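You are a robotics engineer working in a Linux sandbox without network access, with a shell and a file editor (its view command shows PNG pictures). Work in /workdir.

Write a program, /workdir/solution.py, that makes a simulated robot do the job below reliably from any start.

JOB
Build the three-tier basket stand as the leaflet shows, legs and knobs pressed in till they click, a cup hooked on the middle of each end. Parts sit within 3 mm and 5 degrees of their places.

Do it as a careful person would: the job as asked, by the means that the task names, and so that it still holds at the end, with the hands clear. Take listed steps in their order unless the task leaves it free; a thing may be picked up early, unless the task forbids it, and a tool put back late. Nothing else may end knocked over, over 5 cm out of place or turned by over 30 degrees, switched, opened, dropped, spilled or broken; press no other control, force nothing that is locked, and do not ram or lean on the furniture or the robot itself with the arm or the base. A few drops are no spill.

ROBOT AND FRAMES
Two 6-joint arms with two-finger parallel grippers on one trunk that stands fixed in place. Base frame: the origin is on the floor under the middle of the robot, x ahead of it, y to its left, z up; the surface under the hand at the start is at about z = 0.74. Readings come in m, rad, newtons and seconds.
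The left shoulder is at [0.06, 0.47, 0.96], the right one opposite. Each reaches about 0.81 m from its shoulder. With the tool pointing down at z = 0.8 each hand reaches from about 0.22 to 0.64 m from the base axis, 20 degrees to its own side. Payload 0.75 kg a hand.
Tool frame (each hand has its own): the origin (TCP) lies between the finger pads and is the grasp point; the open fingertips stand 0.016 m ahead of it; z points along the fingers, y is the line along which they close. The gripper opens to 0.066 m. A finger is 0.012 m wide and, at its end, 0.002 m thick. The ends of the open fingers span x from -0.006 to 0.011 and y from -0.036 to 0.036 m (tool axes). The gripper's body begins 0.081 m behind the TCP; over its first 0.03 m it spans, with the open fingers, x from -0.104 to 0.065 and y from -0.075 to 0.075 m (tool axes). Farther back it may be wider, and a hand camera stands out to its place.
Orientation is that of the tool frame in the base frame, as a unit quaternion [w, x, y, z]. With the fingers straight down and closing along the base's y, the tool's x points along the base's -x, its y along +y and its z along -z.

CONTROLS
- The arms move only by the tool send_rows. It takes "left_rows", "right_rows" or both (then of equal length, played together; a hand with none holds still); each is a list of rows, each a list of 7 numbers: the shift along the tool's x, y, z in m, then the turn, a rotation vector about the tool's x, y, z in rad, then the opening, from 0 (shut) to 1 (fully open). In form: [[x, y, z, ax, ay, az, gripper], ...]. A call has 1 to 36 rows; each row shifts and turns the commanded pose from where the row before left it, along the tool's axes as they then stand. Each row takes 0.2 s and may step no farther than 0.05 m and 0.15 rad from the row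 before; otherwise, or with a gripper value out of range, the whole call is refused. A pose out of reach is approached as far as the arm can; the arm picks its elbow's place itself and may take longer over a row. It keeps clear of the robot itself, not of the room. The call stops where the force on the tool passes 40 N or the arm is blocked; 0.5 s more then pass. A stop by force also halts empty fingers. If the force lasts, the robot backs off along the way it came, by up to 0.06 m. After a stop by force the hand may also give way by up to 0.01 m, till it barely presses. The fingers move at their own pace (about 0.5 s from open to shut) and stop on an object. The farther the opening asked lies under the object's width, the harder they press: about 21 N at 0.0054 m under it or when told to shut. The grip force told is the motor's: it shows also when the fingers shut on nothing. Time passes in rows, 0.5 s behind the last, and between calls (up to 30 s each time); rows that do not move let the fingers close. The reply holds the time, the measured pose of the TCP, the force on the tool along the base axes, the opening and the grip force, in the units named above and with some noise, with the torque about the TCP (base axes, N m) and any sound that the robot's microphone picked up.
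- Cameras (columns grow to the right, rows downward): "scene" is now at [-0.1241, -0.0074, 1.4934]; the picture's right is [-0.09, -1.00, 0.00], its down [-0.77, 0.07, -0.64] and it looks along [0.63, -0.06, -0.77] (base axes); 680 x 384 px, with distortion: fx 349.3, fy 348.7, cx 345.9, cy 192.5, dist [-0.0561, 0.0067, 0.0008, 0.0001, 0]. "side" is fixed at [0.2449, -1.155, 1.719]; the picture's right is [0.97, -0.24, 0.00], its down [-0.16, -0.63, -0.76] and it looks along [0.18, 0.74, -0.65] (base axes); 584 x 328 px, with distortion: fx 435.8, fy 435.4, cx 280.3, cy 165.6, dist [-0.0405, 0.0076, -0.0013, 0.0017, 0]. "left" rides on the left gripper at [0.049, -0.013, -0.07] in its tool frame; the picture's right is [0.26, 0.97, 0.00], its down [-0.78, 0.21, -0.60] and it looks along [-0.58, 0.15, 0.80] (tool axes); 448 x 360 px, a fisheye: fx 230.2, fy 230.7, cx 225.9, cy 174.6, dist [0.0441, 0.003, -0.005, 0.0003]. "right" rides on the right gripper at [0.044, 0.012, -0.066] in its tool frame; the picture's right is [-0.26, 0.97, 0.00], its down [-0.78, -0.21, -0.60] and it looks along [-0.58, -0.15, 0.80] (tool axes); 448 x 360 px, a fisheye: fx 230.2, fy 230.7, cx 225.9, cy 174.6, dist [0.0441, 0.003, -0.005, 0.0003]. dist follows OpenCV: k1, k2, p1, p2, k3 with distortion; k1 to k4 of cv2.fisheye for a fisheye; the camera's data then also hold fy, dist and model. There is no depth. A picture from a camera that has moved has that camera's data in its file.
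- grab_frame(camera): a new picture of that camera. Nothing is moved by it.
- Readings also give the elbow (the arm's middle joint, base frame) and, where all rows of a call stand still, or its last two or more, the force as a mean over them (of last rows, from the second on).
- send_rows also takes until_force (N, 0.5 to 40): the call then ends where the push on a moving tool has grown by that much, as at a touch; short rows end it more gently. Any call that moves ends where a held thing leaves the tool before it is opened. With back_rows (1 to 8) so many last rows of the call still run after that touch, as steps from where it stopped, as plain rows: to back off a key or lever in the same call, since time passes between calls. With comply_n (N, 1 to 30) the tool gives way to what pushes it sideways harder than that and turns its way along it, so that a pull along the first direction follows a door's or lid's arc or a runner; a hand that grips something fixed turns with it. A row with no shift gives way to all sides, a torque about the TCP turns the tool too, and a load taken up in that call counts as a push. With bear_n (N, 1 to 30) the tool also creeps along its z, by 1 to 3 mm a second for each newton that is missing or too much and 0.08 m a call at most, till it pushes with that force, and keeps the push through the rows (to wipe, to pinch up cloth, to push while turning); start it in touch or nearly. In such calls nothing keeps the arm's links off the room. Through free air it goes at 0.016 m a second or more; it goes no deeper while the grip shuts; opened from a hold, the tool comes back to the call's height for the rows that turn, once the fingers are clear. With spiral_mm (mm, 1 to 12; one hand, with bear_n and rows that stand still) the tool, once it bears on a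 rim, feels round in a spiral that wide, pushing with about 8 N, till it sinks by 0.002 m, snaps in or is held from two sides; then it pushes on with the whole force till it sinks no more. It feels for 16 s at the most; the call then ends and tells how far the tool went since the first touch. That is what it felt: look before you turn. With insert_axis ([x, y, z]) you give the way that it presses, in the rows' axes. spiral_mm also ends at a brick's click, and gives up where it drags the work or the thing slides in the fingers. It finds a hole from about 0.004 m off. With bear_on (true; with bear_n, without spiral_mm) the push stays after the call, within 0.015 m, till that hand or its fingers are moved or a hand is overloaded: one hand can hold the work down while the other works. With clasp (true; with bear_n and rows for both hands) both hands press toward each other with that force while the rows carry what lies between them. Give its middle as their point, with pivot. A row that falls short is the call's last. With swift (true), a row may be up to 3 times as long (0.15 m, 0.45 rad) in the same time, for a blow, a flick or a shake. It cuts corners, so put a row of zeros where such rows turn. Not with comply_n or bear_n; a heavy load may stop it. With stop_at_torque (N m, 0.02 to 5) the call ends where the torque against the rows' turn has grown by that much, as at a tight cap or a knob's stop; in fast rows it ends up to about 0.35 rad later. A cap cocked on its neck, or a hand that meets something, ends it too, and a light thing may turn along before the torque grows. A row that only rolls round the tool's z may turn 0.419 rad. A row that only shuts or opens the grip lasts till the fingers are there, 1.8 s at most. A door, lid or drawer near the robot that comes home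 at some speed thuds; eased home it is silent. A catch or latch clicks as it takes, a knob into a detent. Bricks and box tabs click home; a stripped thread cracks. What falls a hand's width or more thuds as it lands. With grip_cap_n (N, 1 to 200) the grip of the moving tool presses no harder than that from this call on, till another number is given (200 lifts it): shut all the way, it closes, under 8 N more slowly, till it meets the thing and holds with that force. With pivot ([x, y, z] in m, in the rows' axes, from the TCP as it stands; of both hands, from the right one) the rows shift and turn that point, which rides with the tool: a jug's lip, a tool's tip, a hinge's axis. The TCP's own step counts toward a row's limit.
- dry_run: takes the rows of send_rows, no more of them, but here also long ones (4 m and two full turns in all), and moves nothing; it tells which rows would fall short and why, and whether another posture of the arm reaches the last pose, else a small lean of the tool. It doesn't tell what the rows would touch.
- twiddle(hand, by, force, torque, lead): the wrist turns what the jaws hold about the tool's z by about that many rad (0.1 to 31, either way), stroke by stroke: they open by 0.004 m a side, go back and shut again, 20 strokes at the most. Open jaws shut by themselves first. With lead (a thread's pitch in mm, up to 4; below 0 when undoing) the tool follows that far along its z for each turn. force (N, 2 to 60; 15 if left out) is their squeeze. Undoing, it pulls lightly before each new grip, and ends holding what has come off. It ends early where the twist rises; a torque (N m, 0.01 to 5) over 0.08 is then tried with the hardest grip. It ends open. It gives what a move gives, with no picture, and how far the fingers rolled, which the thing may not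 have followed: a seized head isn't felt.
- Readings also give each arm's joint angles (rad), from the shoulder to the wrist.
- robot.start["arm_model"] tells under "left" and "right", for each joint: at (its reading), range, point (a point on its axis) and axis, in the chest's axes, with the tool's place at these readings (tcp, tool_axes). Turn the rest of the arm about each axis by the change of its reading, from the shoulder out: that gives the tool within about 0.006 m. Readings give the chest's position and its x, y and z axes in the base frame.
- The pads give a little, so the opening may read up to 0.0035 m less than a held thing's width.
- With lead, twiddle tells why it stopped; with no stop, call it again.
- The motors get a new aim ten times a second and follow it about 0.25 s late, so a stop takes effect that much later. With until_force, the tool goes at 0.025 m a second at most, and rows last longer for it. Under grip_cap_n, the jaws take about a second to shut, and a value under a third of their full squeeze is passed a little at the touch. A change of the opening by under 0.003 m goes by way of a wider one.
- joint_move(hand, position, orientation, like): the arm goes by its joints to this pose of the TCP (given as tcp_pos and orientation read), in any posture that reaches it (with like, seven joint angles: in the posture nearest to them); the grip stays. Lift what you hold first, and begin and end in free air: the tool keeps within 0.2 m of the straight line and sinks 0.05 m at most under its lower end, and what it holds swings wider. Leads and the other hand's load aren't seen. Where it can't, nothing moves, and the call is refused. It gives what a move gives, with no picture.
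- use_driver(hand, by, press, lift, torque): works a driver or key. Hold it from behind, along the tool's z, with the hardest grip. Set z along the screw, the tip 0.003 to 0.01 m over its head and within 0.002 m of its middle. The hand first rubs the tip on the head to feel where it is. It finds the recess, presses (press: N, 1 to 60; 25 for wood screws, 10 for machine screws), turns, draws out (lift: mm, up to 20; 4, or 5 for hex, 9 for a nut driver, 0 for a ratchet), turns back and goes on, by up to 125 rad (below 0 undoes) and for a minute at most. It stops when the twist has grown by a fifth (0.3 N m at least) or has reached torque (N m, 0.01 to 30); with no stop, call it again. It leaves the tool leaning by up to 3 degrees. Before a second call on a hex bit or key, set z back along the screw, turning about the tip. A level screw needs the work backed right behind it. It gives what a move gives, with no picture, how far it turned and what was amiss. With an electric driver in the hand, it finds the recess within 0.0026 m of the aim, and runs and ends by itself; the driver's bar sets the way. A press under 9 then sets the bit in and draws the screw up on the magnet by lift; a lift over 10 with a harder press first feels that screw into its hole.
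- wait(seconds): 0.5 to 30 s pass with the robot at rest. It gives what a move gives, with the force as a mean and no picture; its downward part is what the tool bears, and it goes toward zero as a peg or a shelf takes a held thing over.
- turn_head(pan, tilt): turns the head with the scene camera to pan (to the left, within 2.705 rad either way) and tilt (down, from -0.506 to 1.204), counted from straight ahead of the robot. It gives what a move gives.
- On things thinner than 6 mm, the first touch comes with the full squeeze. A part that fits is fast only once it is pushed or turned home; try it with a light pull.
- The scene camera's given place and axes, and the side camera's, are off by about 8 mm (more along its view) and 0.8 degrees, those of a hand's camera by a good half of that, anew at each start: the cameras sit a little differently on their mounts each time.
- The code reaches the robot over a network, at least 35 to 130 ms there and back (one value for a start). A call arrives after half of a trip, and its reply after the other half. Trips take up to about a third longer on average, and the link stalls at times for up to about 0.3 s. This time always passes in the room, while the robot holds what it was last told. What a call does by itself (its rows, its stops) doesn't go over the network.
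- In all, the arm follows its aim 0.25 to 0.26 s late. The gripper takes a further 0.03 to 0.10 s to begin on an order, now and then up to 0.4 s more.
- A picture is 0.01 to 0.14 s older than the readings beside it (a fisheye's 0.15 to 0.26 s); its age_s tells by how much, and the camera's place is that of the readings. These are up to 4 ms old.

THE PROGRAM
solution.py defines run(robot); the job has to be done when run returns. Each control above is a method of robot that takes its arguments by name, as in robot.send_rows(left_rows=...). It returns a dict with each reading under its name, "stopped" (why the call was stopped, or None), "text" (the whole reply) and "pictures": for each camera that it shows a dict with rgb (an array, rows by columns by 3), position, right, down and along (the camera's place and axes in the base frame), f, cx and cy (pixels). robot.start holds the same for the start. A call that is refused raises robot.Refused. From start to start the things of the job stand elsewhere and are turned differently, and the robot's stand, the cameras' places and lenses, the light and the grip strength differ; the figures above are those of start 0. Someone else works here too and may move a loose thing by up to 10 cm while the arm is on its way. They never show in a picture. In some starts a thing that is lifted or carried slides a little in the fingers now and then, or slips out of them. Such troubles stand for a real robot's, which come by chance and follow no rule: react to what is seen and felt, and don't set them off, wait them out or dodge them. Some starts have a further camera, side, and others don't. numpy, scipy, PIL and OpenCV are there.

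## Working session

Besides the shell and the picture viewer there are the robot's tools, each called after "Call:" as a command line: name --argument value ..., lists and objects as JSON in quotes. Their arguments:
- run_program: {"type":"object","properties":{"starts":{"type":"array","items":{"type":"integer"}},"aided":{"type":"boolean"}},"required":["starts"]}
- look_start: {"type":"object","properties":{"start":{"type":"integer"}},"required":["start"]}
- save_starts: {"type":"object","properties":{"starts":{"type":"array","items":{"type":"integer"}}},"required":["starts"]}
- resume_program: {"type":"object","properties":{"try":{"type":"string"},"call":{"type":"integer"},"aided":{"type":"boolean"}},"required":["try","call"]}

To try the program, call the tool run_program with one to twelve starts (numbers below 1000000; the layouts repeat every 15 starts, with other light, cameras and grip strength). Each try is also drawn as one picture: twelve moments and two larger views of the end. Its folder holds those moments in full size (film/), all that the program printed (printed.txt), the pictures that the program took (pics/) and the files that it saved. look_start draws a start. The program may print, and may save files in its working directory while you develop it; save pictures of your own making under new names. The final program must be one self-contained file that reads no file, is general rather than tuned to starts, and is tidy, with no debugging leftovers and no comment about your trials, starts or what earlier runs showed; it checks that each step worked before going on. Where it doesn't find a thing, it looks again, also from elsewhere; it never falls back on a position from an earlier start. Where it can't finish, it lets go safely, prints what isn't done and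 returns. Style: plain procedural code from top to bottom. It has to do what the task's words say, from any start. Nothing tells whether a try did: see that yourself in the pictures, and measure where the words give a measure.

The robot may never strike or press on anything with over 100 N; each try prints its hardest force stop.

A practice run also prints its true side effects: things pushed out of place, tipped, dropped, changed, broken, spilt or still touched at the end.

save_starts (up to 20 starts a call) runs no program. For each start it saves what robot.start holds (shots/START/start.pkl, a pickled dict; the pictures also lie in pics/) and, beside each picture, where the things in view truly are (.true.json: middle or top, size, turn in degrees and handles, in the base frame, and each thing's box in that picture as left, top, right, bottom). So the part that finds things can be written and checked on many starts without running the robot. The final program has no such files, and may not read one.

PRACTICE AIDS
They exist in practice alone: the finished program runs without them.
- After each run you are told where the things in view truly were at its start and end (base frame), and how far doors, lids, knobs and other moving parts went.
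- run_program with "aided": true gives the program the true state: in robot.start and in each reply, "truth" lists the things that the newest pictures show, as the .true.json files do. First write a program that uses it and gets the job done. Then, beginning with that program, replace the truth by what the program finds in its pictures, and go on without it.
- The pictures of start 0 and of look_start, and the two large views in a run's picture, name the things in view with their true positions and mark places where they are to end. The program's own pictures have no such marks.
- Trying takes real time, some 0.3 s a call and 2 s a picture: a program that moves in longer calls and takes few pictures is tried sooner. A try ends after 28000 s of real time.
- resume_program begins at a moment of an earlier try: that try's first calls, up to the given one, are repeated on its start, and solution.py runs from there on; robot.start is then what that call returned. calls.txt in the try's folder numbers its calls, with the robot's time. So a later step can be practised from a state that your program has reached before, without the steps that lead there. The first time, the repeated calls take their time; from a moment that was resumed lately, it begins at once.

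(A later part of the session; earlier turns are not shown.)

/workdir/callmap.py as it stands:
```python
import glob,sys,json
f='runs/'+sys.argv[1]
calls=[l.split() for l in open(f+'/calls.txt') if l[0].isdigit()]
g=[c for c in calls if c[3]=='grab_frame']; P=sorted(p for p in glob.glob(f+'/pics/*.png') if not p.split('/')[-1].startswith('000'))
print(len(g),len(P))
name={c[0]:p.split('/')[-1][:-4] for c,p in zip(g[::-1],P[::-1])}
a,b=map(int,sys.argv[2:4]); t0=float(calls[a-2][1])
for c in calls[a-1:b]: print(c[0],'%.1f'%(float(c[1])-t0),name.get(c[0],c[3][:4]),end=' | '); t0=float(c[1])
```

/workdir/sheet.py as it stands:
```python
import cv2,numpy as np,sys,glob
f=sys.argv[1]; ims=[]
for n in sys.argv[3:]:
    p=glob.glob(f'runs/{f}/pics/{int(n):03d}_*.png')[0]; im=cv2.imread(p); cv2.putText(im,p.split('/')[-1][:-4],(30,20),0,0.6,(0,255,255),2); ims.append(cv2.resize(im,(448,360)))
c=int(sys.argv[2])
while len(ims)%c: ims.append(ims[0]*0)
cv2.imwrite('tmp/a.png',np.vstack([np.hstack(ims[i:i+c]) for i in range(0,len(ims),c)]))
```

```bash
cd /workdir && python3 callmap.py 074_start163 555 615; echo; grep -n "^def " src/h_job.py; sed -n '/^def hang/,$p' src/h_job.py | head -220
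```

```text
171 171
555 1.1 send | 556 2.0 send | 557 2.0 send | 558 1.0 send | 559 1.2 send | 560 0.9 send | 561 1.2 send | 562 1.2 send | 563 1.2 send | 564 2.0 send | 565 1.1 send | 566 3.5 send | 567 4.4 send | 568 0.0 617_left | 569 2.9 send | 570 0.0 620_left | 571 3.3 send | 572 0.1 622_left | 573 4.3 send | 574 1.0 turn | 575 1.1 wait | 576 0.0 626_scene | 577 5.3 send | 578 0.0 628_left | 579 2.6 send | 580 0.0 630_left | 581 5.5 send | 582 1.1 turn | 583 1.0 wait | 584 0.1 634_scene | 585 5.2 send | 586 0.1 636_left | 587 9.2 send | 588 1.1 send | 589 0.1 639_right | 590 2.0 send | 591 1.0 send | 592 1.0 send | 593 0.9 send | 594 1.2 send | 595 1.4 send | 596 2.1 send | 597 5.2 send | 598 1.4 send | 599 8.4 send | 600 1.9 send | 601 0.1 651_right | 602 2.8 send | 603 0.0 653_right | 604 5.1 send | 605 0.0 656_right | 606 4.2 send | 607 0.1 658_right | 608 6.3 send | 609 0.0 660_right | 610 4.9 send | 611 0.0 662_right | 612 2.5 send | 613 0.0 664_right | 614 3.6 send | 615 0.1 666_right | 
3:def relocate(picture, part):
21:def holding(arm):
27:def basket_in_hand(arm):
40:def small_part_in_hand(arm):
62:def check_load(arm):
72:def let_go(arm, pose, force=0):
80:def leave_clicked(arm, place):
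91:def come_to(arm, goal, grasp):
102:def grip(part, hold, planned):
123:def take(part, hold):
144:def pose_to_set(arm, goal):
151:def set_down(arm, pose):
169:def free_spots(part, room):
184:def stop_over(part, takings, settings, later):
206:def takings_of(part, squeeze=0.0):
215:def nudges(part):
235:def nudge(part, arm, start, way):
246:def relay(part, settings, later):
262:def hand_over(basket, takings, goal):
297:def carrier():
301:def fetch(part, goal):
319:def put_away(arm):
332:def press_home(arm):
344:def stands_upright(arm, place):
351:def grip_higher(arm):
364:def press_in(arm, basket, corner):
389:def highest_tube(pose, place):
394:def stack(arm, lower):
419:def hang(arm, basket, end):
448:def beside_middle(pictures, cup, place):
457:def see_hung(cup, basket, end):
487:def centre_cup(cup, basket, end):
514:def recover():
529:def persist(step, *details):
546:def nearest_part(kind, places):
554:def fill_corner(kind, basket):
561:def fill_corners(kind, colour):
566:def measure_for(part, place, basket, point=None):
576:def put_on(basket, lower):
582:def add_basket(colour, lower):
586:def hook_on(basket, end):
598:def add_cup(end, colour):
602:def clear_the_way():
623:def withdraw():
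637:def run(robot):
def hang(arm, basket, end):
    """Hooks the held cup over a basket's end: brings its side against the wall, and lowers it along that."""
    cup, place = arm.held, hanger(basket, end)
    outward, hook = -place[:3, 0], frame(p=[CUP_HALF[0], 0, CUP_HEIGHT])
    tipped = place @ hook @ frame(rot_y(0.025)) @ inv(hook)
    travel(arm, moved(pose_to_set(arm, tipped), 0.028 * EZ + 0.006 * outward))
    check_load(arm)
    goal = pose_to_set(arm, tipped)
    line_up(arm, moved(goal, 0.021 * EZ + 0.004 * outward), EZ, middle("cup", arm.in_hand))
    for push in (0.002, 0.0045, 0.007):
        advance(arm, moved(goal, 0.02 * EZ - push * outward))
        log("enter", arm, place)
        for _ in range(2):
            if (true_pose(arm) - goal)[2, 3] > 0.0095:
                advance(arm, moved(goal, 0.006 * EZ - push * outward))
                log("enter", arm, place)
        if (true_pose(arm) - goal)[2, 3] < 0.0095:
            break
        slide(arm, moved(true_pose(arm), 0.007 * EZ))
    else:
        slide(arm, moved(goal, 0.028 * EZ))
        raise Setback("the cup's hook missed the rim")
    trim(arm, goal, place[:3, 1])
    advance(arm, moved(true_pose(arm), (goal - true_pose(arm))[2, 3] * EZ))
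    log("enter", arm, place)
    cup.fitted = True
    let_go(arm, place)


def beside_middle(pictures, cup, place):
    """How well pictures show a cup hanging about at a place, and how far beside it."""
    things, hook = known(cup), place @ frame(p=[HOOK_REACH, 0, CUP_HEIGHT])
    pose = best_shift(pictures, "cup", place, things, np.outer(np.arange(-20, 21) * 0.001, place[:3, 1]))[1]
    pose = refine(pictures, "cup", pose, things, [0.0005, 0.003, 0.001, 0.002, 0.005, 0.002], hook)
    log("hung", pictures, None, place, pose, agreement(pictures, "cup", [pose], things)[0])
    return agreement(pictures, "cup", [pose], things)[0], (inv(place) @ pose)[1, 3]


def see_hung(cup, basket, end):
    """How far a cup hangs beside the middle of a basket's end, measured against the basket in two pictures that agree."""
    point, sightings, shown, agreeing = app(basket.pose, [end * 0.08, 0, RIM]), [], [], []
    for arm in sorted(arms.values(), key=lambda a: np.linalg.norm(true_pose(a)[:3, 3] - point)):
        park(other(arm))
        set_grip(arm, FULL_OPENING)
        for picture in look_at(arm, point, 5, square_to=0.5 * basket.pose[:3, 1], flattest=0.75):
            sighting = see_basket(picture, basket.colour, basket.pose)
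            if trusted(sighting):
                sightings.append(sighting)
                picture = dict(picture, eye=basket.pose @ inv(sighting.pose))
                score, off = beside_middle([picture], cup, hanger(basket, end))
                if score > SURE:
                    shown.append((picture, off))
                    agreeing = [earlier for earlier, its_off in shown if abs(its_off - off) < 0.003]
            if len(agreeing) > 1:
                break
        if agreeing:
            break
    if not sightings:
        raise Setback("the %s can't be made out" % basket.name)
    if not agreeing:
        lose(cup, hanger(basket, end))
        raise Setback("the cup doesn't hang on the basket")
    off = beside_middle(agreeing, cup, hanger(basket, end))[1]
    cup.pose = hanger(basket, end) @ frame(p=off * EY)
    shift_to(basket, levelled(min(sightings, key=lambda s: s.surprise)))
    return off


def centre_cup(cup, basket, end):
    """Slides a hung cup along the rim by shutting the fingers on it. Lifted, it would take the basket along."""
    aim = 0.0
    for attempt in range(5):
        off = see_hung(cup, basket, end)
        if abs(off) < 0.0012 + 0.0003 * attempt:
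            return
        aim = np.clip(aim - 0.8 * off * (attempt > 0), off - 0.005, off + 0.005)
        place = hanger(basket, end) @ frame(p=aim * EY)
        choices = serving([h for h in holds(cup) if abs(h.grasp.pose[1, 1]) > 0.9], cup, place, obstacles(cup))
        if not choices:
            break
        arm, grasp = choices[0].arm, choices[0].grasp
        goal = place @ grasp.pose
        park(other(arm))
        set_grip(arm, grasp.opening)
        travel(arm, backed(goal, 0.05))
        come_to(arm, goal, grasp)
        trim(arm, goal, place[:3, 1])
        set_grip(arm, 0)
        set_grip(arm, grasp.opening)
        slide(arm, backed(true_pose(arm), 0.05), 0.08)
    print("The cup hangs about %.0f mm beside the middle." % (1000 * abs(off)))


# ---------------------------------------------------------------- the job

def recover():
    """Makes sure of what each hand holds after a setback, and seeks what is lost."""
    for arm in arms.values():
        if arm.held is not None and not holding(arm):
            lose(arm.held, true_pose(arm) @ arm.in_hand)
            arm.held = None
    for part in parts:
        if part.pose is None and carrier() is not None and carrier().held is part:
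            part.pose = true_pose(carrier()) @ carrier().in_hand
        elif part.pose is None and part.kind == "basket":
            find_dropped(part)
        elif part.pose is None:
            search(part.last[:2, 3])


def persist(step, *details):
    """Does a step, and begins it again after a setback; now and then with the part taken anew."""
    for attempt in range(1, 13):
        try:
            arm = carrier()
            if attempt % 4 == 0 and arm is not None and holding(arm) and "snap" not in heard:
                part = arm.held
                put_away(arm)
                if arm.held is None and part.pose is not None:
                    lose(part, part.pose)
            recover()
            return step(*details)
        except (Setback, np.linalg.LinAlgError) as trouble:
            print("Again, since %s." % trouble)
    raise GiveUp("it went wrong too often")


def nearest_part(kind, places):
    """The part that a hand holds, or else the loose one for the first of the places, leaving suitable ones for the others."""
    if carrier() is not None:
        return carrier().held
    loose = [p for p in known() if p.kind == kind and not p.fitted]
    return loose[linear_sum_assignment([[apart(place, p.pose) ** 2 for p in loose] for place in places])[1][0]]


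def fill_corner(kind, basket):
    corners = sorted(empty_corners(basket), key=lambda c: -round(seat(basket, c)[0, 3], 1))
    if corners:
        places = [seat(basket, c) for c in corners]
        press_in(fetch(nearest_part(kind, places), places[0]), basket, corners[0])


def fill_corners(kind, colour):
    while empty_corners(baskets[colour]):
        persist(fill_corner, kind, baskets[colour])


def measure_for(part, place, basket, point=None):
    """Measures a basket with the hand that is to bring a part to a place on it, so that this arm's errors cancel."""
    room = obstacles(part)
    choices = serving(takings_of(part), part, place, room) or serving(holds(part), part, place, room)
    arm = other(carrier()) if carrier() is not None else choices[0].arm if choices else arms["right"]
    park(other(arm))
    set_grip(arm, FULL_OPENING)
    locate_basket(arm, basket, point)


def put_on(basket, lower):
    if carrier() is None:
        measure_for(basket, moved(lower.pose, TIER * EZ), lower)
    stack(fetch(basket, moved(lower.pose, TIER * EZ)), lower)


def add_basket(colour, lower):
    persist(put_on, baskets[colour], baskets[lower])


def hook_on(basket, end):
    cups = [p for p in parts if p.kind == "cup"]
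    if not any(p.fitted and apart(p.pose, hanger(basket, end)) < 0.03 for p in cups):
        ends = [end] + [-end] * (sum(not p.fitted for p in cups) - 1)
        cup = nearest_part("cup", [hanger(basket, e) for e in ends])
        measure_for(cup, hanger(basket, end), basket, app(basket.pose, [end * 0.04, 0, RIM]))
        hang(fetch(cup, hanger(basket, end)), basket, end)
    cup = min(cups, key=lambda p: apart(p.pose, hanger(basket, end)))
    centre_cup(cup, basket, end)
    log("done", None, cup)


def add_cup(end, colour):
    persist(hook_on, baskets[colour], end)


def clear_the_way():
    """Moves the knobs and cups that no hand would get at beside the finished stand."""
    tiers = [moved(baskets["pink"].pose, k * TIER * EZ) for k in range(3)]
    stand = [placed(BALLS["basket"], M) for M in tiers]
    stand += [placed(BALLS["leg"], M @ frame(p=tube - PEG_LENGTH * EZ)) for M in tiers[:2] for tube in TUBES]
    top = SimpleNamespace(pose=tiers[2])
    for part in [p for p in parts if p.kind in ("knob", "cup")]:
        later = np.vstack([obstacles(part, *[p for p in parts if p.kind in ("leg", "basket")])] + stand)
        if all(hold.cost > 2 for hold in serving(holds(part), part, part.pose, later)):
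            places = [seat(top, c) for c in range(4)] if part.kind == "knob" else [hanger(top, e) for e in (-1, 1)]
            settings = serving(holds(part), part, min(places, key=lambda place: apart(place, part.pose)), later)
            relay(part, settings, later)


STEPS = [("finding the parts", survey), ("making room", persist, clear_the_way),
         ("the lower legs", fill_corners, "leg", "pink"), ("the yellow basket", add_basket, "yellow", "pink"),
         ("the upper legs", fill_corners, "leg", "yellow"), ("the green basket", add_basket, "green", "yellow"),
         ("the knobs", fill_corners, "knob", "green"),
         ("the first cup", add_cup, -1, "green"), ("the second cup", add_cup, 1, "green")]


def withdraw():
    """Leaves the hands empty and clear of the work."""
    for last_try, arm in itertools.product((False, False, True), arms.values()):
        try:
            if holding(arm) and "snap" not in heard and not last_try:
                put_away(arm)
            if arm.held is not None:
                advance(arm, moved(true_pose(arm), (bench.top - true_pose(arm)[2, 3]) * EZ))
                let_go(arm, true_pose(arm) @ arm.in_hand)
            park(arm)
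        except (GiveUp, Setback, robot.Refused) as trouble:
            print("While clearing away, %s." % trouble)


def run(robot):
    begin(robot)
```

```bash
cd /workdir && python3 callmap.py 074_start163 520 590; python3 sheet.py 074_start163 4 617 620 622 626 628 630 634 636 639 651 653 656
```

```text
171 171
520 1.6 send | 521 5.7 send | 522 0.1 570_right | 523 2.0 send | 524 1.0 send | 525 1.2 send | 526 1.1 send | 527 1.2 send | 528 1.2 send | 529 1.0 send | 530 0.9 send | 531 1.4 send | 532 2.4 send | 533 0.0 581_right | 534 7.1 send | 535 0.0 584_right | 536 1.2 send | 537 1.0 send | 538 1.0 send | 539 1.0 send | 540 0.9 send | 541 1.0 send | 542 1.0 send | 543 1.2 send | 544 1.2 send | 545 1.2 send | 546 1.1 send | 547 2.0 send | 548 1.2 send | 549 1.2 send | 550 1.2 send | 551 0.9 send | 552 1.2 send | 553 1.2 send | 554 1.0 send | 555 1.1 send | 556 2.0 send | 557 2.0 send | 558 1.0 send | 559 1.2 send | 560 0.9 send | 561 1.2 send | 562 1.2 send | 563 1.2 send | 564 2.0 send | 565 1.1 send | 566 3.5 send | 567 4.4 send | 568 0.0 617_left | 569 2.9 send | 570 0.0 620_left | 571 3.3 send | 572 0.1 622_left | 573 4.3 send | 574 1.0 turn | 575 1.1 wait | 576 0.0 626_scene | 577 5.3 send | 578 0.0 628_left | 579 2.6 send | 580 0.0 630_left | 581 5.5 send | 582 1.1 turn | 583 1.0 wait | 584 0.1 634_scene | 585 5.2 send | 586 0.1 636_left | 587 9.2 send | 588 1.1 send | 589 0.1 639_right | 590 2.0 send | 
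```

View /workdir/tmp/a.png

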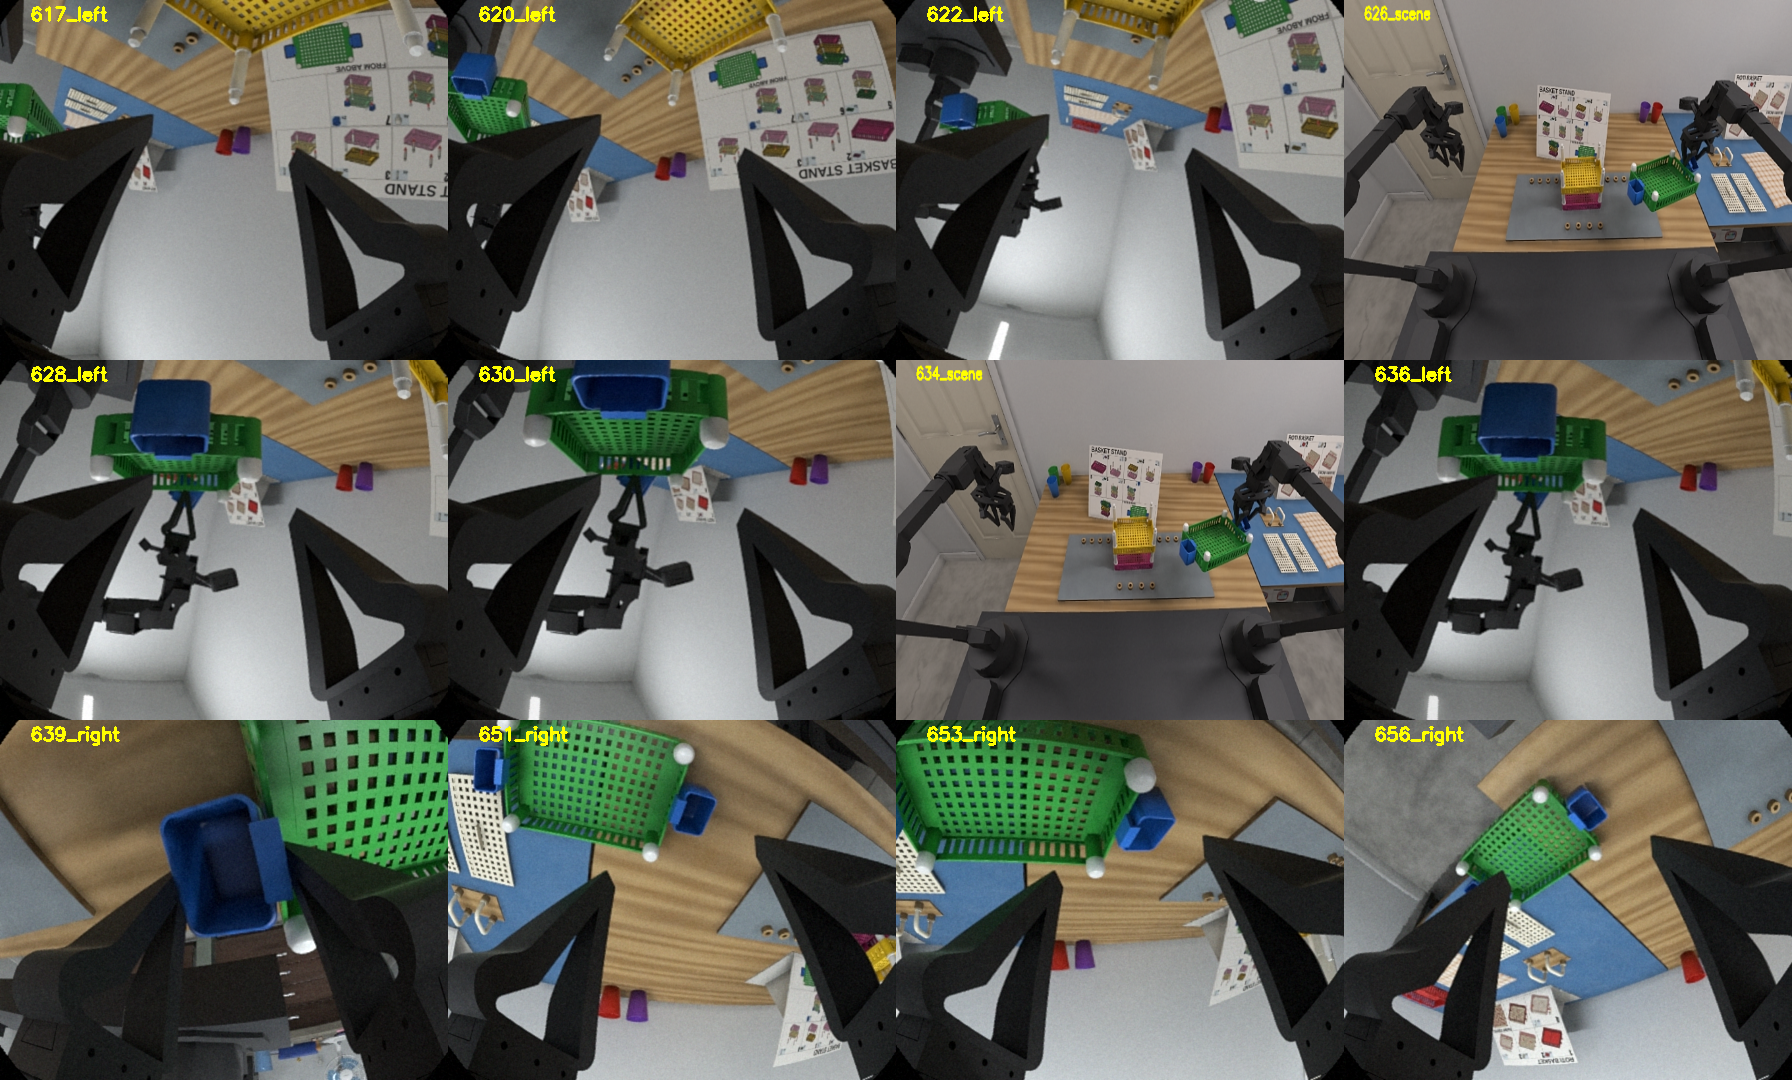

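```bash
cd /workdir && python3 callmap.py 074_start163 470 536; echo; ls runs/074_start163/pics | grep png | tail -n 80 | head -40 | tr '\n' ' '; python3 sheet.py 074_start163 3 570 581 584; cat probe2.py; cat replay.py
```

```text
171 171
470 1.1 send | 471 1.0 send | 472 1.0 send | 473 1.0 send | 474 1.0 send | 475 0.9 send | 476 1.2 send | 477 1.0 send | 478 1.1 send | 479 1.4 send | 480 2.2 send | 481 4.8 send | 482 1.4 send | 483 4.0 send | 484 0.0 531_left | 485 1.6 send | 486 4.7 send | 487 0.0 534_left | 488 2.1 send | 489 1.0 send | 490 1.1 send | 491 1.0 send | 492 1.2 send | 493 1.0 send | 494 1.3 send | 495 2.4 send | 496 0.1 543_left | 497 3.7 send | 498 0.1 545_left | 499 1.0 send | 500 1.0 send | 501 1.2 send | 502 0.9 send | 503 1.2 send | 504 1.0 send | 505 1.2 send | 506 0.9 send | 507 2.0 send | 508 1.2 send | 509 1.3 send | 510 2.2 send | 511 1.4 send | 512 4.6 send | 513 0.1 561_left | 514 2.3 send | 515 0.1 563_left | 516 3.8 send | 517 1.4 send | 518 3.4 send | 519 0.0 567_right | 520 1.6 send | 521 5.7 send | 522 0.1 570_right | 523 2.0 send | 524 1.0 send | 525 1.2 send | 526 1.1 send | 527 1.2 send | 528 1.2 send | 529 1.0 send | 530 0.9 send | 531 1.4 send | 532 2.4 send | 533 0.0 581_right | 534 7.1 send | 535 0.0 584_right | 536 1.2 send | 
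511_right.png 513_right.png 531_left.png 534_left.png 543_left.png 545_left.png 561_left.png 563_left.png 567_right.png 570_right.png 581_right.png 584_right.png 617_left.png 620_left.png 622_left.png 626_scene.png 628_left.png 630_left.png 634_scene.png 636_left.png 639_right.png 651_right.png 653_right.png 656_right.png 658_right.png 660_right.png 662_right.png 664_right.png 666_right.png 670_scene.png 673_scene.png 676_scene.png 678_right.png 680_right.png 682_right.png 686_scene.png 689_scene.png 692_scene.png 694_right.png 696_right.png def run(robot):
    s = robot.start
    print(s.get("heard"), s.get("stopped"))
    for h in ("left", "right"):
        print(h, "force", s.get(h + "_force"), "tcp", s.get(h + "_tcp_pos"), s.get(h + "_orientation"), "open", s.get(h + "_opening"), s.get(h + "_grip_force"))
    seen = {}
    for c in ("left", "scene"):
        r = robot.grab_frame(camera=c)
        for t in r.get("truth") or []:
            if t["centre"][2] > 0.85:
                seen[str(t["centre"])] = t
    for t in seen.values():
        print({k: v for k, v in t.items() if k not in ("box", "boxes")})
from off import *
import lib as L
def replay_survey(f,n):
    S=pickle.load(open(f'shots/{n}/start.pkl','rb')); L.reset_command=lambda a:None; begin(SimpleNamespace(start=S))
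    P=sorted(p for p in glob.glob(f+'/pics/*.png') if not p.split('/')[-1].startswith('000'))
    def load(p):
        d=loadpic(p)
        if 'hand' in d: d['opening']=.066
        return d
    scenes=[load(p) for p in P if 'scene' in p]
    first={h:[p for p in P if h in p and int(p.split('/')[-1][:3])<89] for h in arms}
    L.park=lambda a:None; L.go_to=lambda a,M:True; L.varied_views=lambda *a:[]; L.tour=lambda a,c:list(first[a.name])
    L.find_basket=lambda c,h:next((M for M in (spot_basket(s,c,h) for s in scenes) if M is not None),None)
    L.snap=lambda a:load(first[a.name].pop(0)); L.search=lambda *a:print('SEARCH')
    find_everything(None); return load
if __name__=='__main__':
    f='runs/058_start116'; load=replay_survey(f,116)
    k=min((p for p in parts if p.kind=='knob'),key=lambda p:np.linalg.norm(p.pose[:2,3]-[.301,.102])); print('survey',mm(k.pose[:3,3]),bench.top)
    for p in parts:
        if p.kind=='knob': print(mm(p.pose[:3,3]))
    pic=balanced(load(f+'/pics/416_left.png'),arms['left'].grey); pic['opening']=.0374; old=k.pose
    pose = best_shift([pic], 'knob', old, known(k), level_steps(0.012, 0.001))[1]
    pose = refine([pic], 'knob', pose, known(k), [0.003, 0.003, 0.0004] + [1e-5]*3, reaches=(4, 3, 2)); print('old',mm(pose[:3,3]))
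    relocate(pic,k); print('new',mm(k.pose[:3,3]))
    p2=balanced(load('runs/059_start116/pics/425_left.png'),arms['left'].grey); p2['opening']=.0374
    both=refine([pic,p2],'knob',k.pose,known(k),[.006]*3+[1e-5]*3,reaches=(6,4,3,2)); print('both',mm(both[:3,3]),agreement([pic,p2],'knob',[both],known(k)))
    T=true_pose(arms['left'],p2['q']); print('in tool',mm(app(inv(T)@both,.0197*EZ)-FINGERTIP))
```

View /workdir/tmp/a.png

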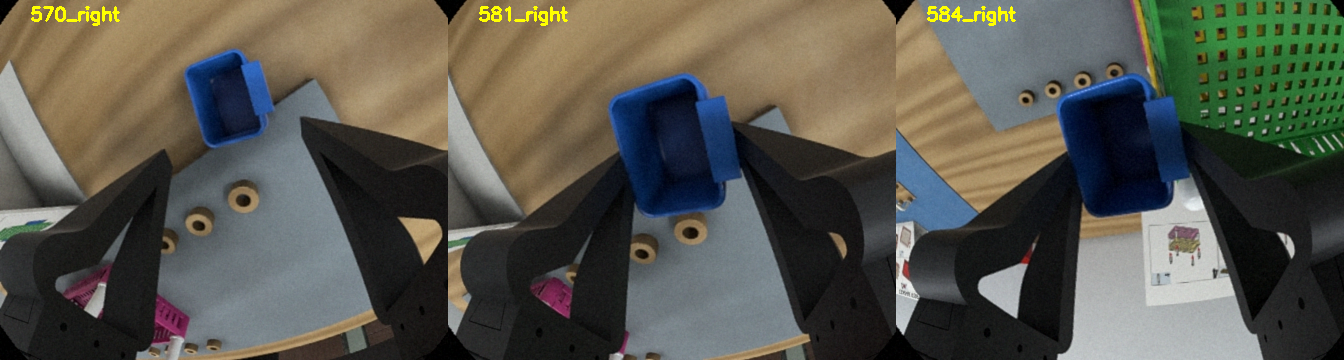

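```bash
cd /workdir && cat full.py; cat devhooks.py; cat build.py; python3 build.py full.py; cat src/b_arm.py | sed -n '/^def advance/,/^def park/p' | head -150
```

```text
def test(r):
    r=Tap(r); DEV.truth=r.start.get('truth'); _run(r)
# ---- dev hooks
import pickle, time, sys, os
np.set_printoptions(linewidth=200, suppress=True, precision=1)
DEV = SimpleNamespace(calls=0, pics=[], truth=None, t=0)
class Tap:
    def __init__(s, r): s.r = r; s.start = r.start; s.Refused = r.Refused
    def __getattr__(s, n):
        f = getattr(s.r, n)
        def g(**k):
            DEV.calls += 1; r = f(**k)
            if r.get('truth'): DEV.truth = r['truth']
            if 't' in r: DEV.t = r['t']
            DEV.reply = r
            if r.get('heard') or r.get('stopped'): print('[%d] %s HEARD %s STOPPED %s'%(DEV.calls,n,r.get('heard'),r.get('stopped')))
            return r
        return g
_snap = snap
def snap(arm):
    p = _snap(arm); p['call'] = DEV.calls; p['truth'] = DEV.truth; DEV.pics.append(dict(p)); return p
STATE = ['arms', 'baskets', 'parts', 'scenery', 'bench']
def checkpoint(name):
    g = globals(); pickle.dump({k: g[k] for k in STATE if k in g}, open(f'ck_{name}.pkl', 'wb')); print('CHECKPOINT', name, 'call', DEV.calls, 't', DEV.t, 'cpu %.0f'%time.process_time())
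def restore(r, path):
    global robot
    robot = r; g = globals()
    for k, v in pickle.load(open(path, 'rb')).items():
        if isinstance(v, dict): g[k].clear(); g[k].update(v)
        elif isinstance(v, list): g[k][:] = v
        else: g[k].__dict__.update(v.__dict__)
    for a in arms.values(): a.__dict__.setdefault('grey',np.ones(3))
def dump():
    for p in DEV.pics: p.pop('tensor',None); p.pop('grain',None)
    pickle.dump(DEV.pics, open('pics.pkl', 'wb')); pickle.dump(DEV.log, open('log.pkl', 'wb')); pickle.dump(DEV.moves, open('moves.pkl', 'wb'))
def truth(name, near=None):
    c = [t for t in DEV.truth if name in t['name']]
    return c if near is None else min(c, key=lambda t: np.linalg.norm(np.subtract(t['centre'][:len(near)], near)))
def mm(v): return np.round(np.asarray(v) * 1000, 1)
def resume(r,path):
    r=Tap(r); DEV.truth=r.start.get('truth'); restore(r,'/workdir/runs/'+path); note(r.start); return r
def rectify(pic,origin,e1,e2,w,h,step=0.0002):
    x,y=np.meshgrid(np.arange(-w,w+1e-9,step),np.arange(h,-h-1e-9,-step))
    P=np.asarray(origin)+x[...,None]*e1+y[...,None]*e2
    im=np.ascontiguousarray(pixels(pic['rgb'],project(pic,app(inv(eye(pic)),P))))
    for k in range(-int(h*100),int(h*100)+1):
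        v=int(round((h-k*0.01)/step)); cv2.line(im,(0,v),(8,v),(255,255,0),1); cv2.putText(im,'%.0f'%(np.dot(origin,e2)*1000+k*10),(9,v+4),0,0.35,(255,255,0),1)
    for k in range(-int(w*100),int(w*100)+1):
        u=int(round((w+k*0.01)/step)); cv2.line(im,(u,0),(u,8),(255,255,0),1)
    return im
def side_view(pic,c,w,h,step=0.0002):
    d=unit((np.asarray(c)-eye(pic)[:3,3])*[1,1,0]); return rectify(pic,c,np.cross(d,EZ),EZ,w,h,step)
def save_row(name,ims):
    H=max(i.shape[0] for i in ims); cv2.imwrite(name,np.hstack([np.pad(i,((0,H-i.shape[0]),(0,3),(0,0))) for i in ims])[...,::-1])
def tpose(t,off=(0,0.002,0)):
    return frame(rot_z(np.radians(t['yaw'])),np.array([*t['centre'][:2],t['foot_top_z'][0]])+off)
def hear():
    h=list(heard); heard.clear(); return h
def tell(t): return '%s %s yaw %.0f tilt %d z %s'%(t['name'][:6],t['centre'],t['yaw'],t['tilt'],t['foot_top_z'])
def draw(p,kind,pose,things=(),size=80,zoom=4,also=None):
    M=inv(eye(p))@pose; c=project(p,app(M,np.mean(BOUNDS[kind],0)))
    im=cv2.resize(cv2.getRectSubPix(p['rgb'],(size,size),tuple(map(float,c))),None,fx=zoom,fy=zoom,interpolation=cv2.INTER_CUBIC)
    for X,col in ((also,(0,255,255)),(pose,(255,0,0))):
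        if X is None: continue
        P,D,con=outline(p,kind,X,things)
        for uv in (project(p,app(inv(eye(p))@X,P))-c+size/2)*zoom-0.5: cv2.circle(im,tuple(np.round(uv*16).astype(int)),14,col,-1,cv2.LINE_AA,4)
    return im
DEV.log=[]; DEV.moves=[]; DEV.sounds=[]
def log(what,*a):
    import copy
    if what in('relocate','load'):
        part,pics,pose,score=a[:4]; old=a[4] if len(a)>4 else part.pose; arm=arms[pics[0]['hand']]; A=true_pose(arm)[:3,:3] if what=='load' else np.eye(3)
        d=np.r_[A.T@(pose-old)[:3,3],A.T@gap(pose@inv(old))[3:]]; txt='%s %.2f %s'%(part.kind,score,mm(d))
        if what=='load' and DEV.truth and truth(part.kind): t=truth(part.kind,middle(part.kind,pose)); txt+=' true %s tilt %d/%d'%(mm(np.subtract(t['centre'],middle(part.kind,pose))),t['tilt'],np.degrees(lean(pose)))
        DEV.log.append(dict(what=what,kind=part.kind,pic={k:v for k,v in pics[0].items() if k not in('tensor','grain')},pose=pose,old=old,score=score,call=DEV.calls))
    elif what=='grip': txt='%.1f %s'%(a[0].opening*1000,mm((inv(a[1])@true_pose(a[0]))[:3,3]))
    elif what=='move':
        arm,path,speed,free=a; DEV.moves.append(dict(call=DEV.calls,hand=arm.name,path=np.array(path),q=arm.q,c=arm.command,speed=speed,free=free,droop=arm.droop,drag=arm.drag,force=arm.force,opening=arm.opening)); return
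    elif what=='found': txt=a[0]+' '+' '.join('%.2f%s%s/%d'%(s,'' if possible(a[0],M) else 'x',mm(M[:3,3]).round(),np.degrees(lean(M))) for s,M in sorted(a[1],key=lambda f:-f[0])[:(10 if len([p for p in parts if p.pose is None])>2 else 4)])
    elif what in('lineup','advance','stir'):
        arm,d=a; out=unit((true_pose(arm)[:3,3]-arm.shoulder)*[1,1,0]); A=np.array([out,np.cross(EZ,out),EZ]); txt='%s F%s'%(mm(A@d),(A@arm.force).round())
    elif what=='close': txt='None' if a[1] is None else '%s %s'%(mm(gap(inv(a[0].pose)@levelled(a[1]))),a[1].count)
    elif what=='hung':
        pics,b,H,pose,score=a; txt='%d %.2f %s'%(len(pics),score,mm(gap(inv(H)@pose)))
        if DEV.truth and truth('green') and truth('cup'): txt+=' true %s'%mm(gap(inv(tpose(truth('cup',H[:3,3]),(0,0,0)))@tpose(truth('green')[0],(0,0,0))))[:3]
    elif what=='relay': txt='%s by %s cost %.2f tilt %.1f to %s lean %.1f'%(a[0].name,a[1].arm.name,a[1].cost,np.pi-lean(a[1].grasp.pose),mm(a[2][:3,3]),lean(a[2]))
    elif what=='plan':
        if a[2] is not None: return
        part,p=a[:2]; txt='%s at %s '%(part.name,mm(part.pose[:3,3]))+('NONE' if p is None else '%s cost %.2f tilt %.1f'%(p.arm.name,p.cost,np.pi-lean(p.grasp.pose)))
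    elif what in('enter','press'):
        arm,place=a; txt='%s F%s %s'%(mm(app(true_pose(arm),arm.in_hand[:3,3])-place[:3,3]),arm.force,heard)
    elif what=='done':
        arm,part=a; txt=part.name; checkpoint('%s%d'%(part.kind,sum(p.fitted and p.kind==part.kind for p in parts)))
    elif what=='held': txt='None' if a[1] is None else '%s %s'%(mm(gap(inv(a[0])@eye(a[1].picture)@a[1].pose)),a[1].count)
    elif what=='ease': txt='%s %s %.2f'%(a[0].kind,mm(a[0].pose[:3,3]),a[1])
    else: txt=' '.join(map(str,a))
    print('[%d] %s %s'%(DEV.calls,what,txt))
def loadpic(path):
    import json
    d=json.load(open(path[:-4]+'.json')); p=dict(d); p['rgb']=cv2.imread(path)[...,::-1].copy(); h=path[:-4].split('_')[-1]; p['file']=path
    if h in arms: p.update(hand=h,q=ik(arms[h],camera_frame(p)@inv(arms[h].stated_mount)))
    return p
_print=print
DEV.lines=[]
def print(*a,**k):
    t=' '.join(map(str,a)); DEV.lines.append(t); __name__=='lib' or open('dev.txt','a').write(t+'\n')
    if __name__!='lib' and t.startswith(('Again','Stopped','Done: find','Done: mak')): checkpoint('c%d'%DEV.calls); t='%d %s'%(DEV.calls,t)
    if not t.startswith(('[','CHECK','Done')) and not ' Done' in t or __name__=='lib': _print(t[:200])
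_run=run
def go_on(r,first):
    g=globals(); g['begin']=lambda r:None; del STEPS[:first]; _run(r)
def run(r):
    try: test(r)
    except (GiveUp,Setback) as e: print('FAILED',repr(e),'call',DEV.calls)
    finally: dump(); print('end call',DEV.calls,'t',DEV.t,'cpu %.0f'%time.process_time(),'MB',__import__('resource').getrusage(0).ru_maxrss//1024)
import sys,glob,re
parts=[open(f).read().rstrip('\n')+'\n' for f in sorted(glob.glob('/workdir/src/*.py'))]
dev=open('/workdir/devhooks.py').read()
open('/workdir/lib.py','w').write('\n\n'.join(parts+[dev]))
if len(sys.argv)>1: parts+=[dev,open(sys.argv[1]).read()]
else: parts=[re.sub(r'(?m)^ +log\(.*\n','',p) for p in parts]
open('/workdir/solution.py','w').write('\n\n'.join(parts))
def advance(arm, goal, step=0.0045, lag=0.0045):
    """Feels its way straight to a true pose. False if something holds the hand back."""
    start = true_pose(arm)
    x, way = gap(inv(start) @ goal), unit((goal - start)[:3, 3])
    count = 1 + int(np.linalg.norm(x[:3]) / step)
    for k in range(1, count + 1):
        M, before = start @ shift(x * k / count), arm.q
        slide(arm, M, 0.04, free=False)
        behind = (M - true_pose(arm))[:3, 3] @ way
        log("advance", arm, (true_pose(arm) - M)[:3, 3])
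        if behind > lag:
            return False
        if behind < lag / 2:
            learn_play(arm, arm.q - before)
    return True


def pushing(arm, q, step, force):
    """The command under which the tool, coming to q by the step, pushes with a force."""
    return command_for(arm, q, step) + force @ jacobian(arm, q)[:3] / STIFFNESS


def press(arm, q, force):
    """Bears straight down with so many newtons on what the hand touches at the joint angles q."""
    sinking = np.linalg.lstsq(jacobian(arm, q), [0, 0, -0.002, 0, 0, 0], rcond=None)[0]
    send(arm, [pushing(arm, q, sinking, -force * EZ)], 0.03)


def stir(arm, M, radius, force):
    """Circles round a true pose while bearing down, so that a peg on a rim finds its hole."""
    inward = unit((arm.shoulder - M[:3, 3]) * [1, 1, 0])
    steps = [radius * rot_z(k * np.pi / 3) @ inward for k in range(7)] + [np.zeros(3)]
    path = [arm.q] + [readings(arm, moved(M, step)) for step in steps]
    send(arm, [pushing(arm, b, b - a, 200 * step - force * EZ) for a, b, step in zip(path, path[1:], steps)], 0.03)
    log("stir", arm, (true_pose(arm) - M)[:3, 3])


def sink(arm, goal, force):
    """Lowers the hand to a true pose, circling with a light force where it sticks. False if it stays stuck."""
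    for radius in (0.002, 0.003, 0.004):
        if advance(arm, goal, 0.0032, 0.0035) or "snap" in heard:
            return True
        stir(arm, moved(goal, (true_pose(arm) - goal)[2, 3] * EZ), radius, force)
    return advance(arm, goal, 0.0032, 0.0035) or "snap" in heard


def relax(arm, force=0):
    """Lets the hand stay where it is, bearing down with no more than the force."""
    send(arm, [pushing(arm, arm.q, np.zeros(6), -force * EZ)], 0.04)


def set_grip(arm, opening):
    share = float(np.clip(opening / FULL_OPENING, 0, 1))
    if share != arm.grip:
        arm.grip = share
        note(robot.send_rows(**{arm.name + "_rows": [[0.0] * 6 + [share]] * 3}))


def other(arm):
    return arms["left" if arm.name == "right" else "right"]


def camera_frame(picture):
    u, _, vt = np.linalg.svd(np.array([picture["right"], picture["down"], picture["along"]], float).T)
    return frame(u @ vt, picture["position"])


def begin(the_robot):
    global robot
    robot = the_robot
    start = robot.start
    for name, side in (("left", -1), ("right", 1)):
        mount = inv(read_pose(start, name)) @ camera_frame(start["pictures"][name])
        arms[name] = SimpleNamespace(
            name=name, side=side, grip=1.0, held=None, offset=np.zeros(6), flex=np.zeros(6), droop=np.zeros(6),
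            drag=np.zeros(6), shoulder=np.add(start["arm_model"][name]["point"][1], start["chest position"]),
            stated_mount=mount, mount=mount, lens=start["pictures"][name], grey=np.ones(3))
    note(start)
    for arm in arms.values():
        reset_command(arm)
```

Call:
run_program --starts '[163,159]' --aided true

```text
start 163: the program ran to its end; ended at 1014 s after 619 calls; force stops 0; side effects: none; picture: runs/075_start163/film.png
truly, at the start (base frame, m): yellow tier basket middle [0.35, 0.224, 0.766], turned 77.0 degrees; green tier basket middle [0.367, -0.376, 0.766], turned 88.0 degrees; hook-on cup middle [0.58, -0.388, 0.768], turned 71.0 degrees; hook-on cup middle [0.334, 0.051, 0.771], turned 79.0 degrees; push-in leg middle [0.515, 0.085, 0.793], turned -90.0 degrees; push-in leg middle [0.515, 0.132, 0.793], turned -90.0 degrees; push-in leg middle [0.515, 0.179, 0.793], turned -90.0 degrees; push-in leg middle [0.515, 0.226, 0.793], turned -90.0 degrees; push-in leg middle [0.515, -0.205, 0.793], turned -90.0 degrees; push-in leg middle [0.515, -0.252, 0.793], turned -90.0 degrees; push-in leg middle [0.515, -0.299, 0.793], turned -90.0 degrees; push-in leg middle [0.515, -0.346, 0.793], turned -90.0 degrees; corner knob middle [0.351, -0.04, 0.764], turned 127.0 degrees; corner knob middle [0.246, -0.226, 0.755], turned 84.0 degrees; corner knob middle [0.25, -0.267, 0.755], turned 85.0 degrees; corner knob middle [0.27, -0.182, 0.764], turned -80.0 degrees
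truly, at the end (base frame, m): yellow tier basket middle [0.45, -0.06, 0.862], turned -90.0 degrees; green tier basket middle [0.45, -0.06, 0.957], turned -90.0 degrees; hook-on cup middle [0.449, -0.175, 0.955], turned -90.0 degrees; hook-on cup middle [0.451, 0.055, 0.955], turned 90.0 degrees; push-in leg middle [0.511, 0.03, 0.815], turned -50.0 degrees; push-in leg middle [0.39, 0.031, 0.815], turned -60.0 degrees; push-in leg middle [0.511, 0.03, 0.91], turned 170.0 degrees; push-in leg middle [0.39, 0.031, 0.91], turned -140.0 degrees; push-in leg middle [0.51, -0.151, 0.815], turned -10.0 degrees; push-in leg middle [0.389, -0.15, 0.815], turned -130.0 degrees; push-in leg middle [0.389, -0.15, 0.91], turned -30.0 degrees; push-in leg middle [0.51, -0.151, 0.91], turned -141.0 degrees; corner knob middle [0.511, 0.03, 0.978], turned 107.0 degrees; corner knob middle [0.389, -0.15, 0.978], turned 54.0 degrees; corner knob middle [0.51, -0.151, 0.978], turned -76.0 degrees; corner knob middle [0.39, 0.031, 0.978], turned -150.0 degrees
549 Again, since the cup isn't where it was.
end call 619 t 1014.0 cpu 95 MB 302

start 159: the program ran to its end; ended at 1247 s after 721 calls; force stops 0; side effects: none; picture: runs/075_start159/film.png
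truly, at the start (base frame, m): yellow tier basket middle [0.469, 0.213, 0.766], turned 104.0 degrees; green tier basket middle [0.449, -0.404, 0.766], turned -124.0 degrees; hook-on cup middle [0.639, -0.572, 0.765], turned 105.0 degrees; hook-on cup middle [0.483, 0.038, 0.771], turned 110.0 degrees; push-in leg middle [0.615, -0.015, 0.793], turned -90.0 degrees; push-in leg middle [0.615, 0.032, 0.793], turned -90.0 degrees; push-in leg middle [0.615, 0.079, 0.793], turned -90.0 degrees; push-in leg middle [0.615, 0.126, 0.793], turned -90.0 degrees; push-in leg middle [0.615, -0.305, 0.793], turned -90.0 degrees; push-in leg middle [0.615, -0.352, 0.793], turned -90.0 degrees; push-in leg middle [0.615, -0.399, 0.793], turned -90.0 degrees; push-in leg middle [0.615, -0.446, 0.793], turned -90.0 degrees; corner knob middle [0.448, -0.156, 0.764], turned 0.0 degrees; corner knob middle [0.369, -0.01, 0.764], turned 167.0 degrees; corner knob middle [0.35, 0.056, 0.755], turned 147.0 degrees; corner knob middle [0.454, -0.064, 0.764], turned -144.0 degrees
truly, at the end (base frame, m): yellow tier basket middle [0.545, -0.161, 0.862], turned 89.0 degrees; green tier basket middle [0.545, -0.16, 0.957], turned -91.0 degrees; hook-on cup middle [0.542, -0.275, 0.955], turned -91.0 degrees; hook-on cup middle [0.546, -0.045, 0.955], turned 89.0 degrees; push-in leg middle [0.607, -0.071, 0.815], turned -70.0 degrees; push-in leg middle [0.486, -0.07, 0.815], turned -101.0 degrees; push-in leg middle [0.607, -0.071, 0.91], turned -52.0 degrees; push-in leg middle [0.486, -0.069, 0.91], turned -90.0 degrees; push-in leg middle [0.483, -0.251, 0.815], turned -71.0 degrees; push-in leg middle [0.604, -0.252, 0.815], turned -152.0 degrees; push-in leg middle [0.483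, -0.25, 0.91], turned -71.0 degrees; push-in leg middle [0.604, -0.252, 0.91], turned -131.0 degrees; corner knob middle [0.604, -0.252, 0.978], turned 19.0 degrees; corner knob middle [0.483, -0.25, 0.978], turned 86.0 degrees; corner knob middle [0.485, -0.069, 0.978], turned 166.0 degrees; corner knob middle [0.606, -0.071, 0.978], turned -135.0 degrees
411 Again, since the fingers missed the green basket.
657 Again, since the cup doesn't hang on the basket.
end call 721 t 1246.5 cpu 112 MB 302
```

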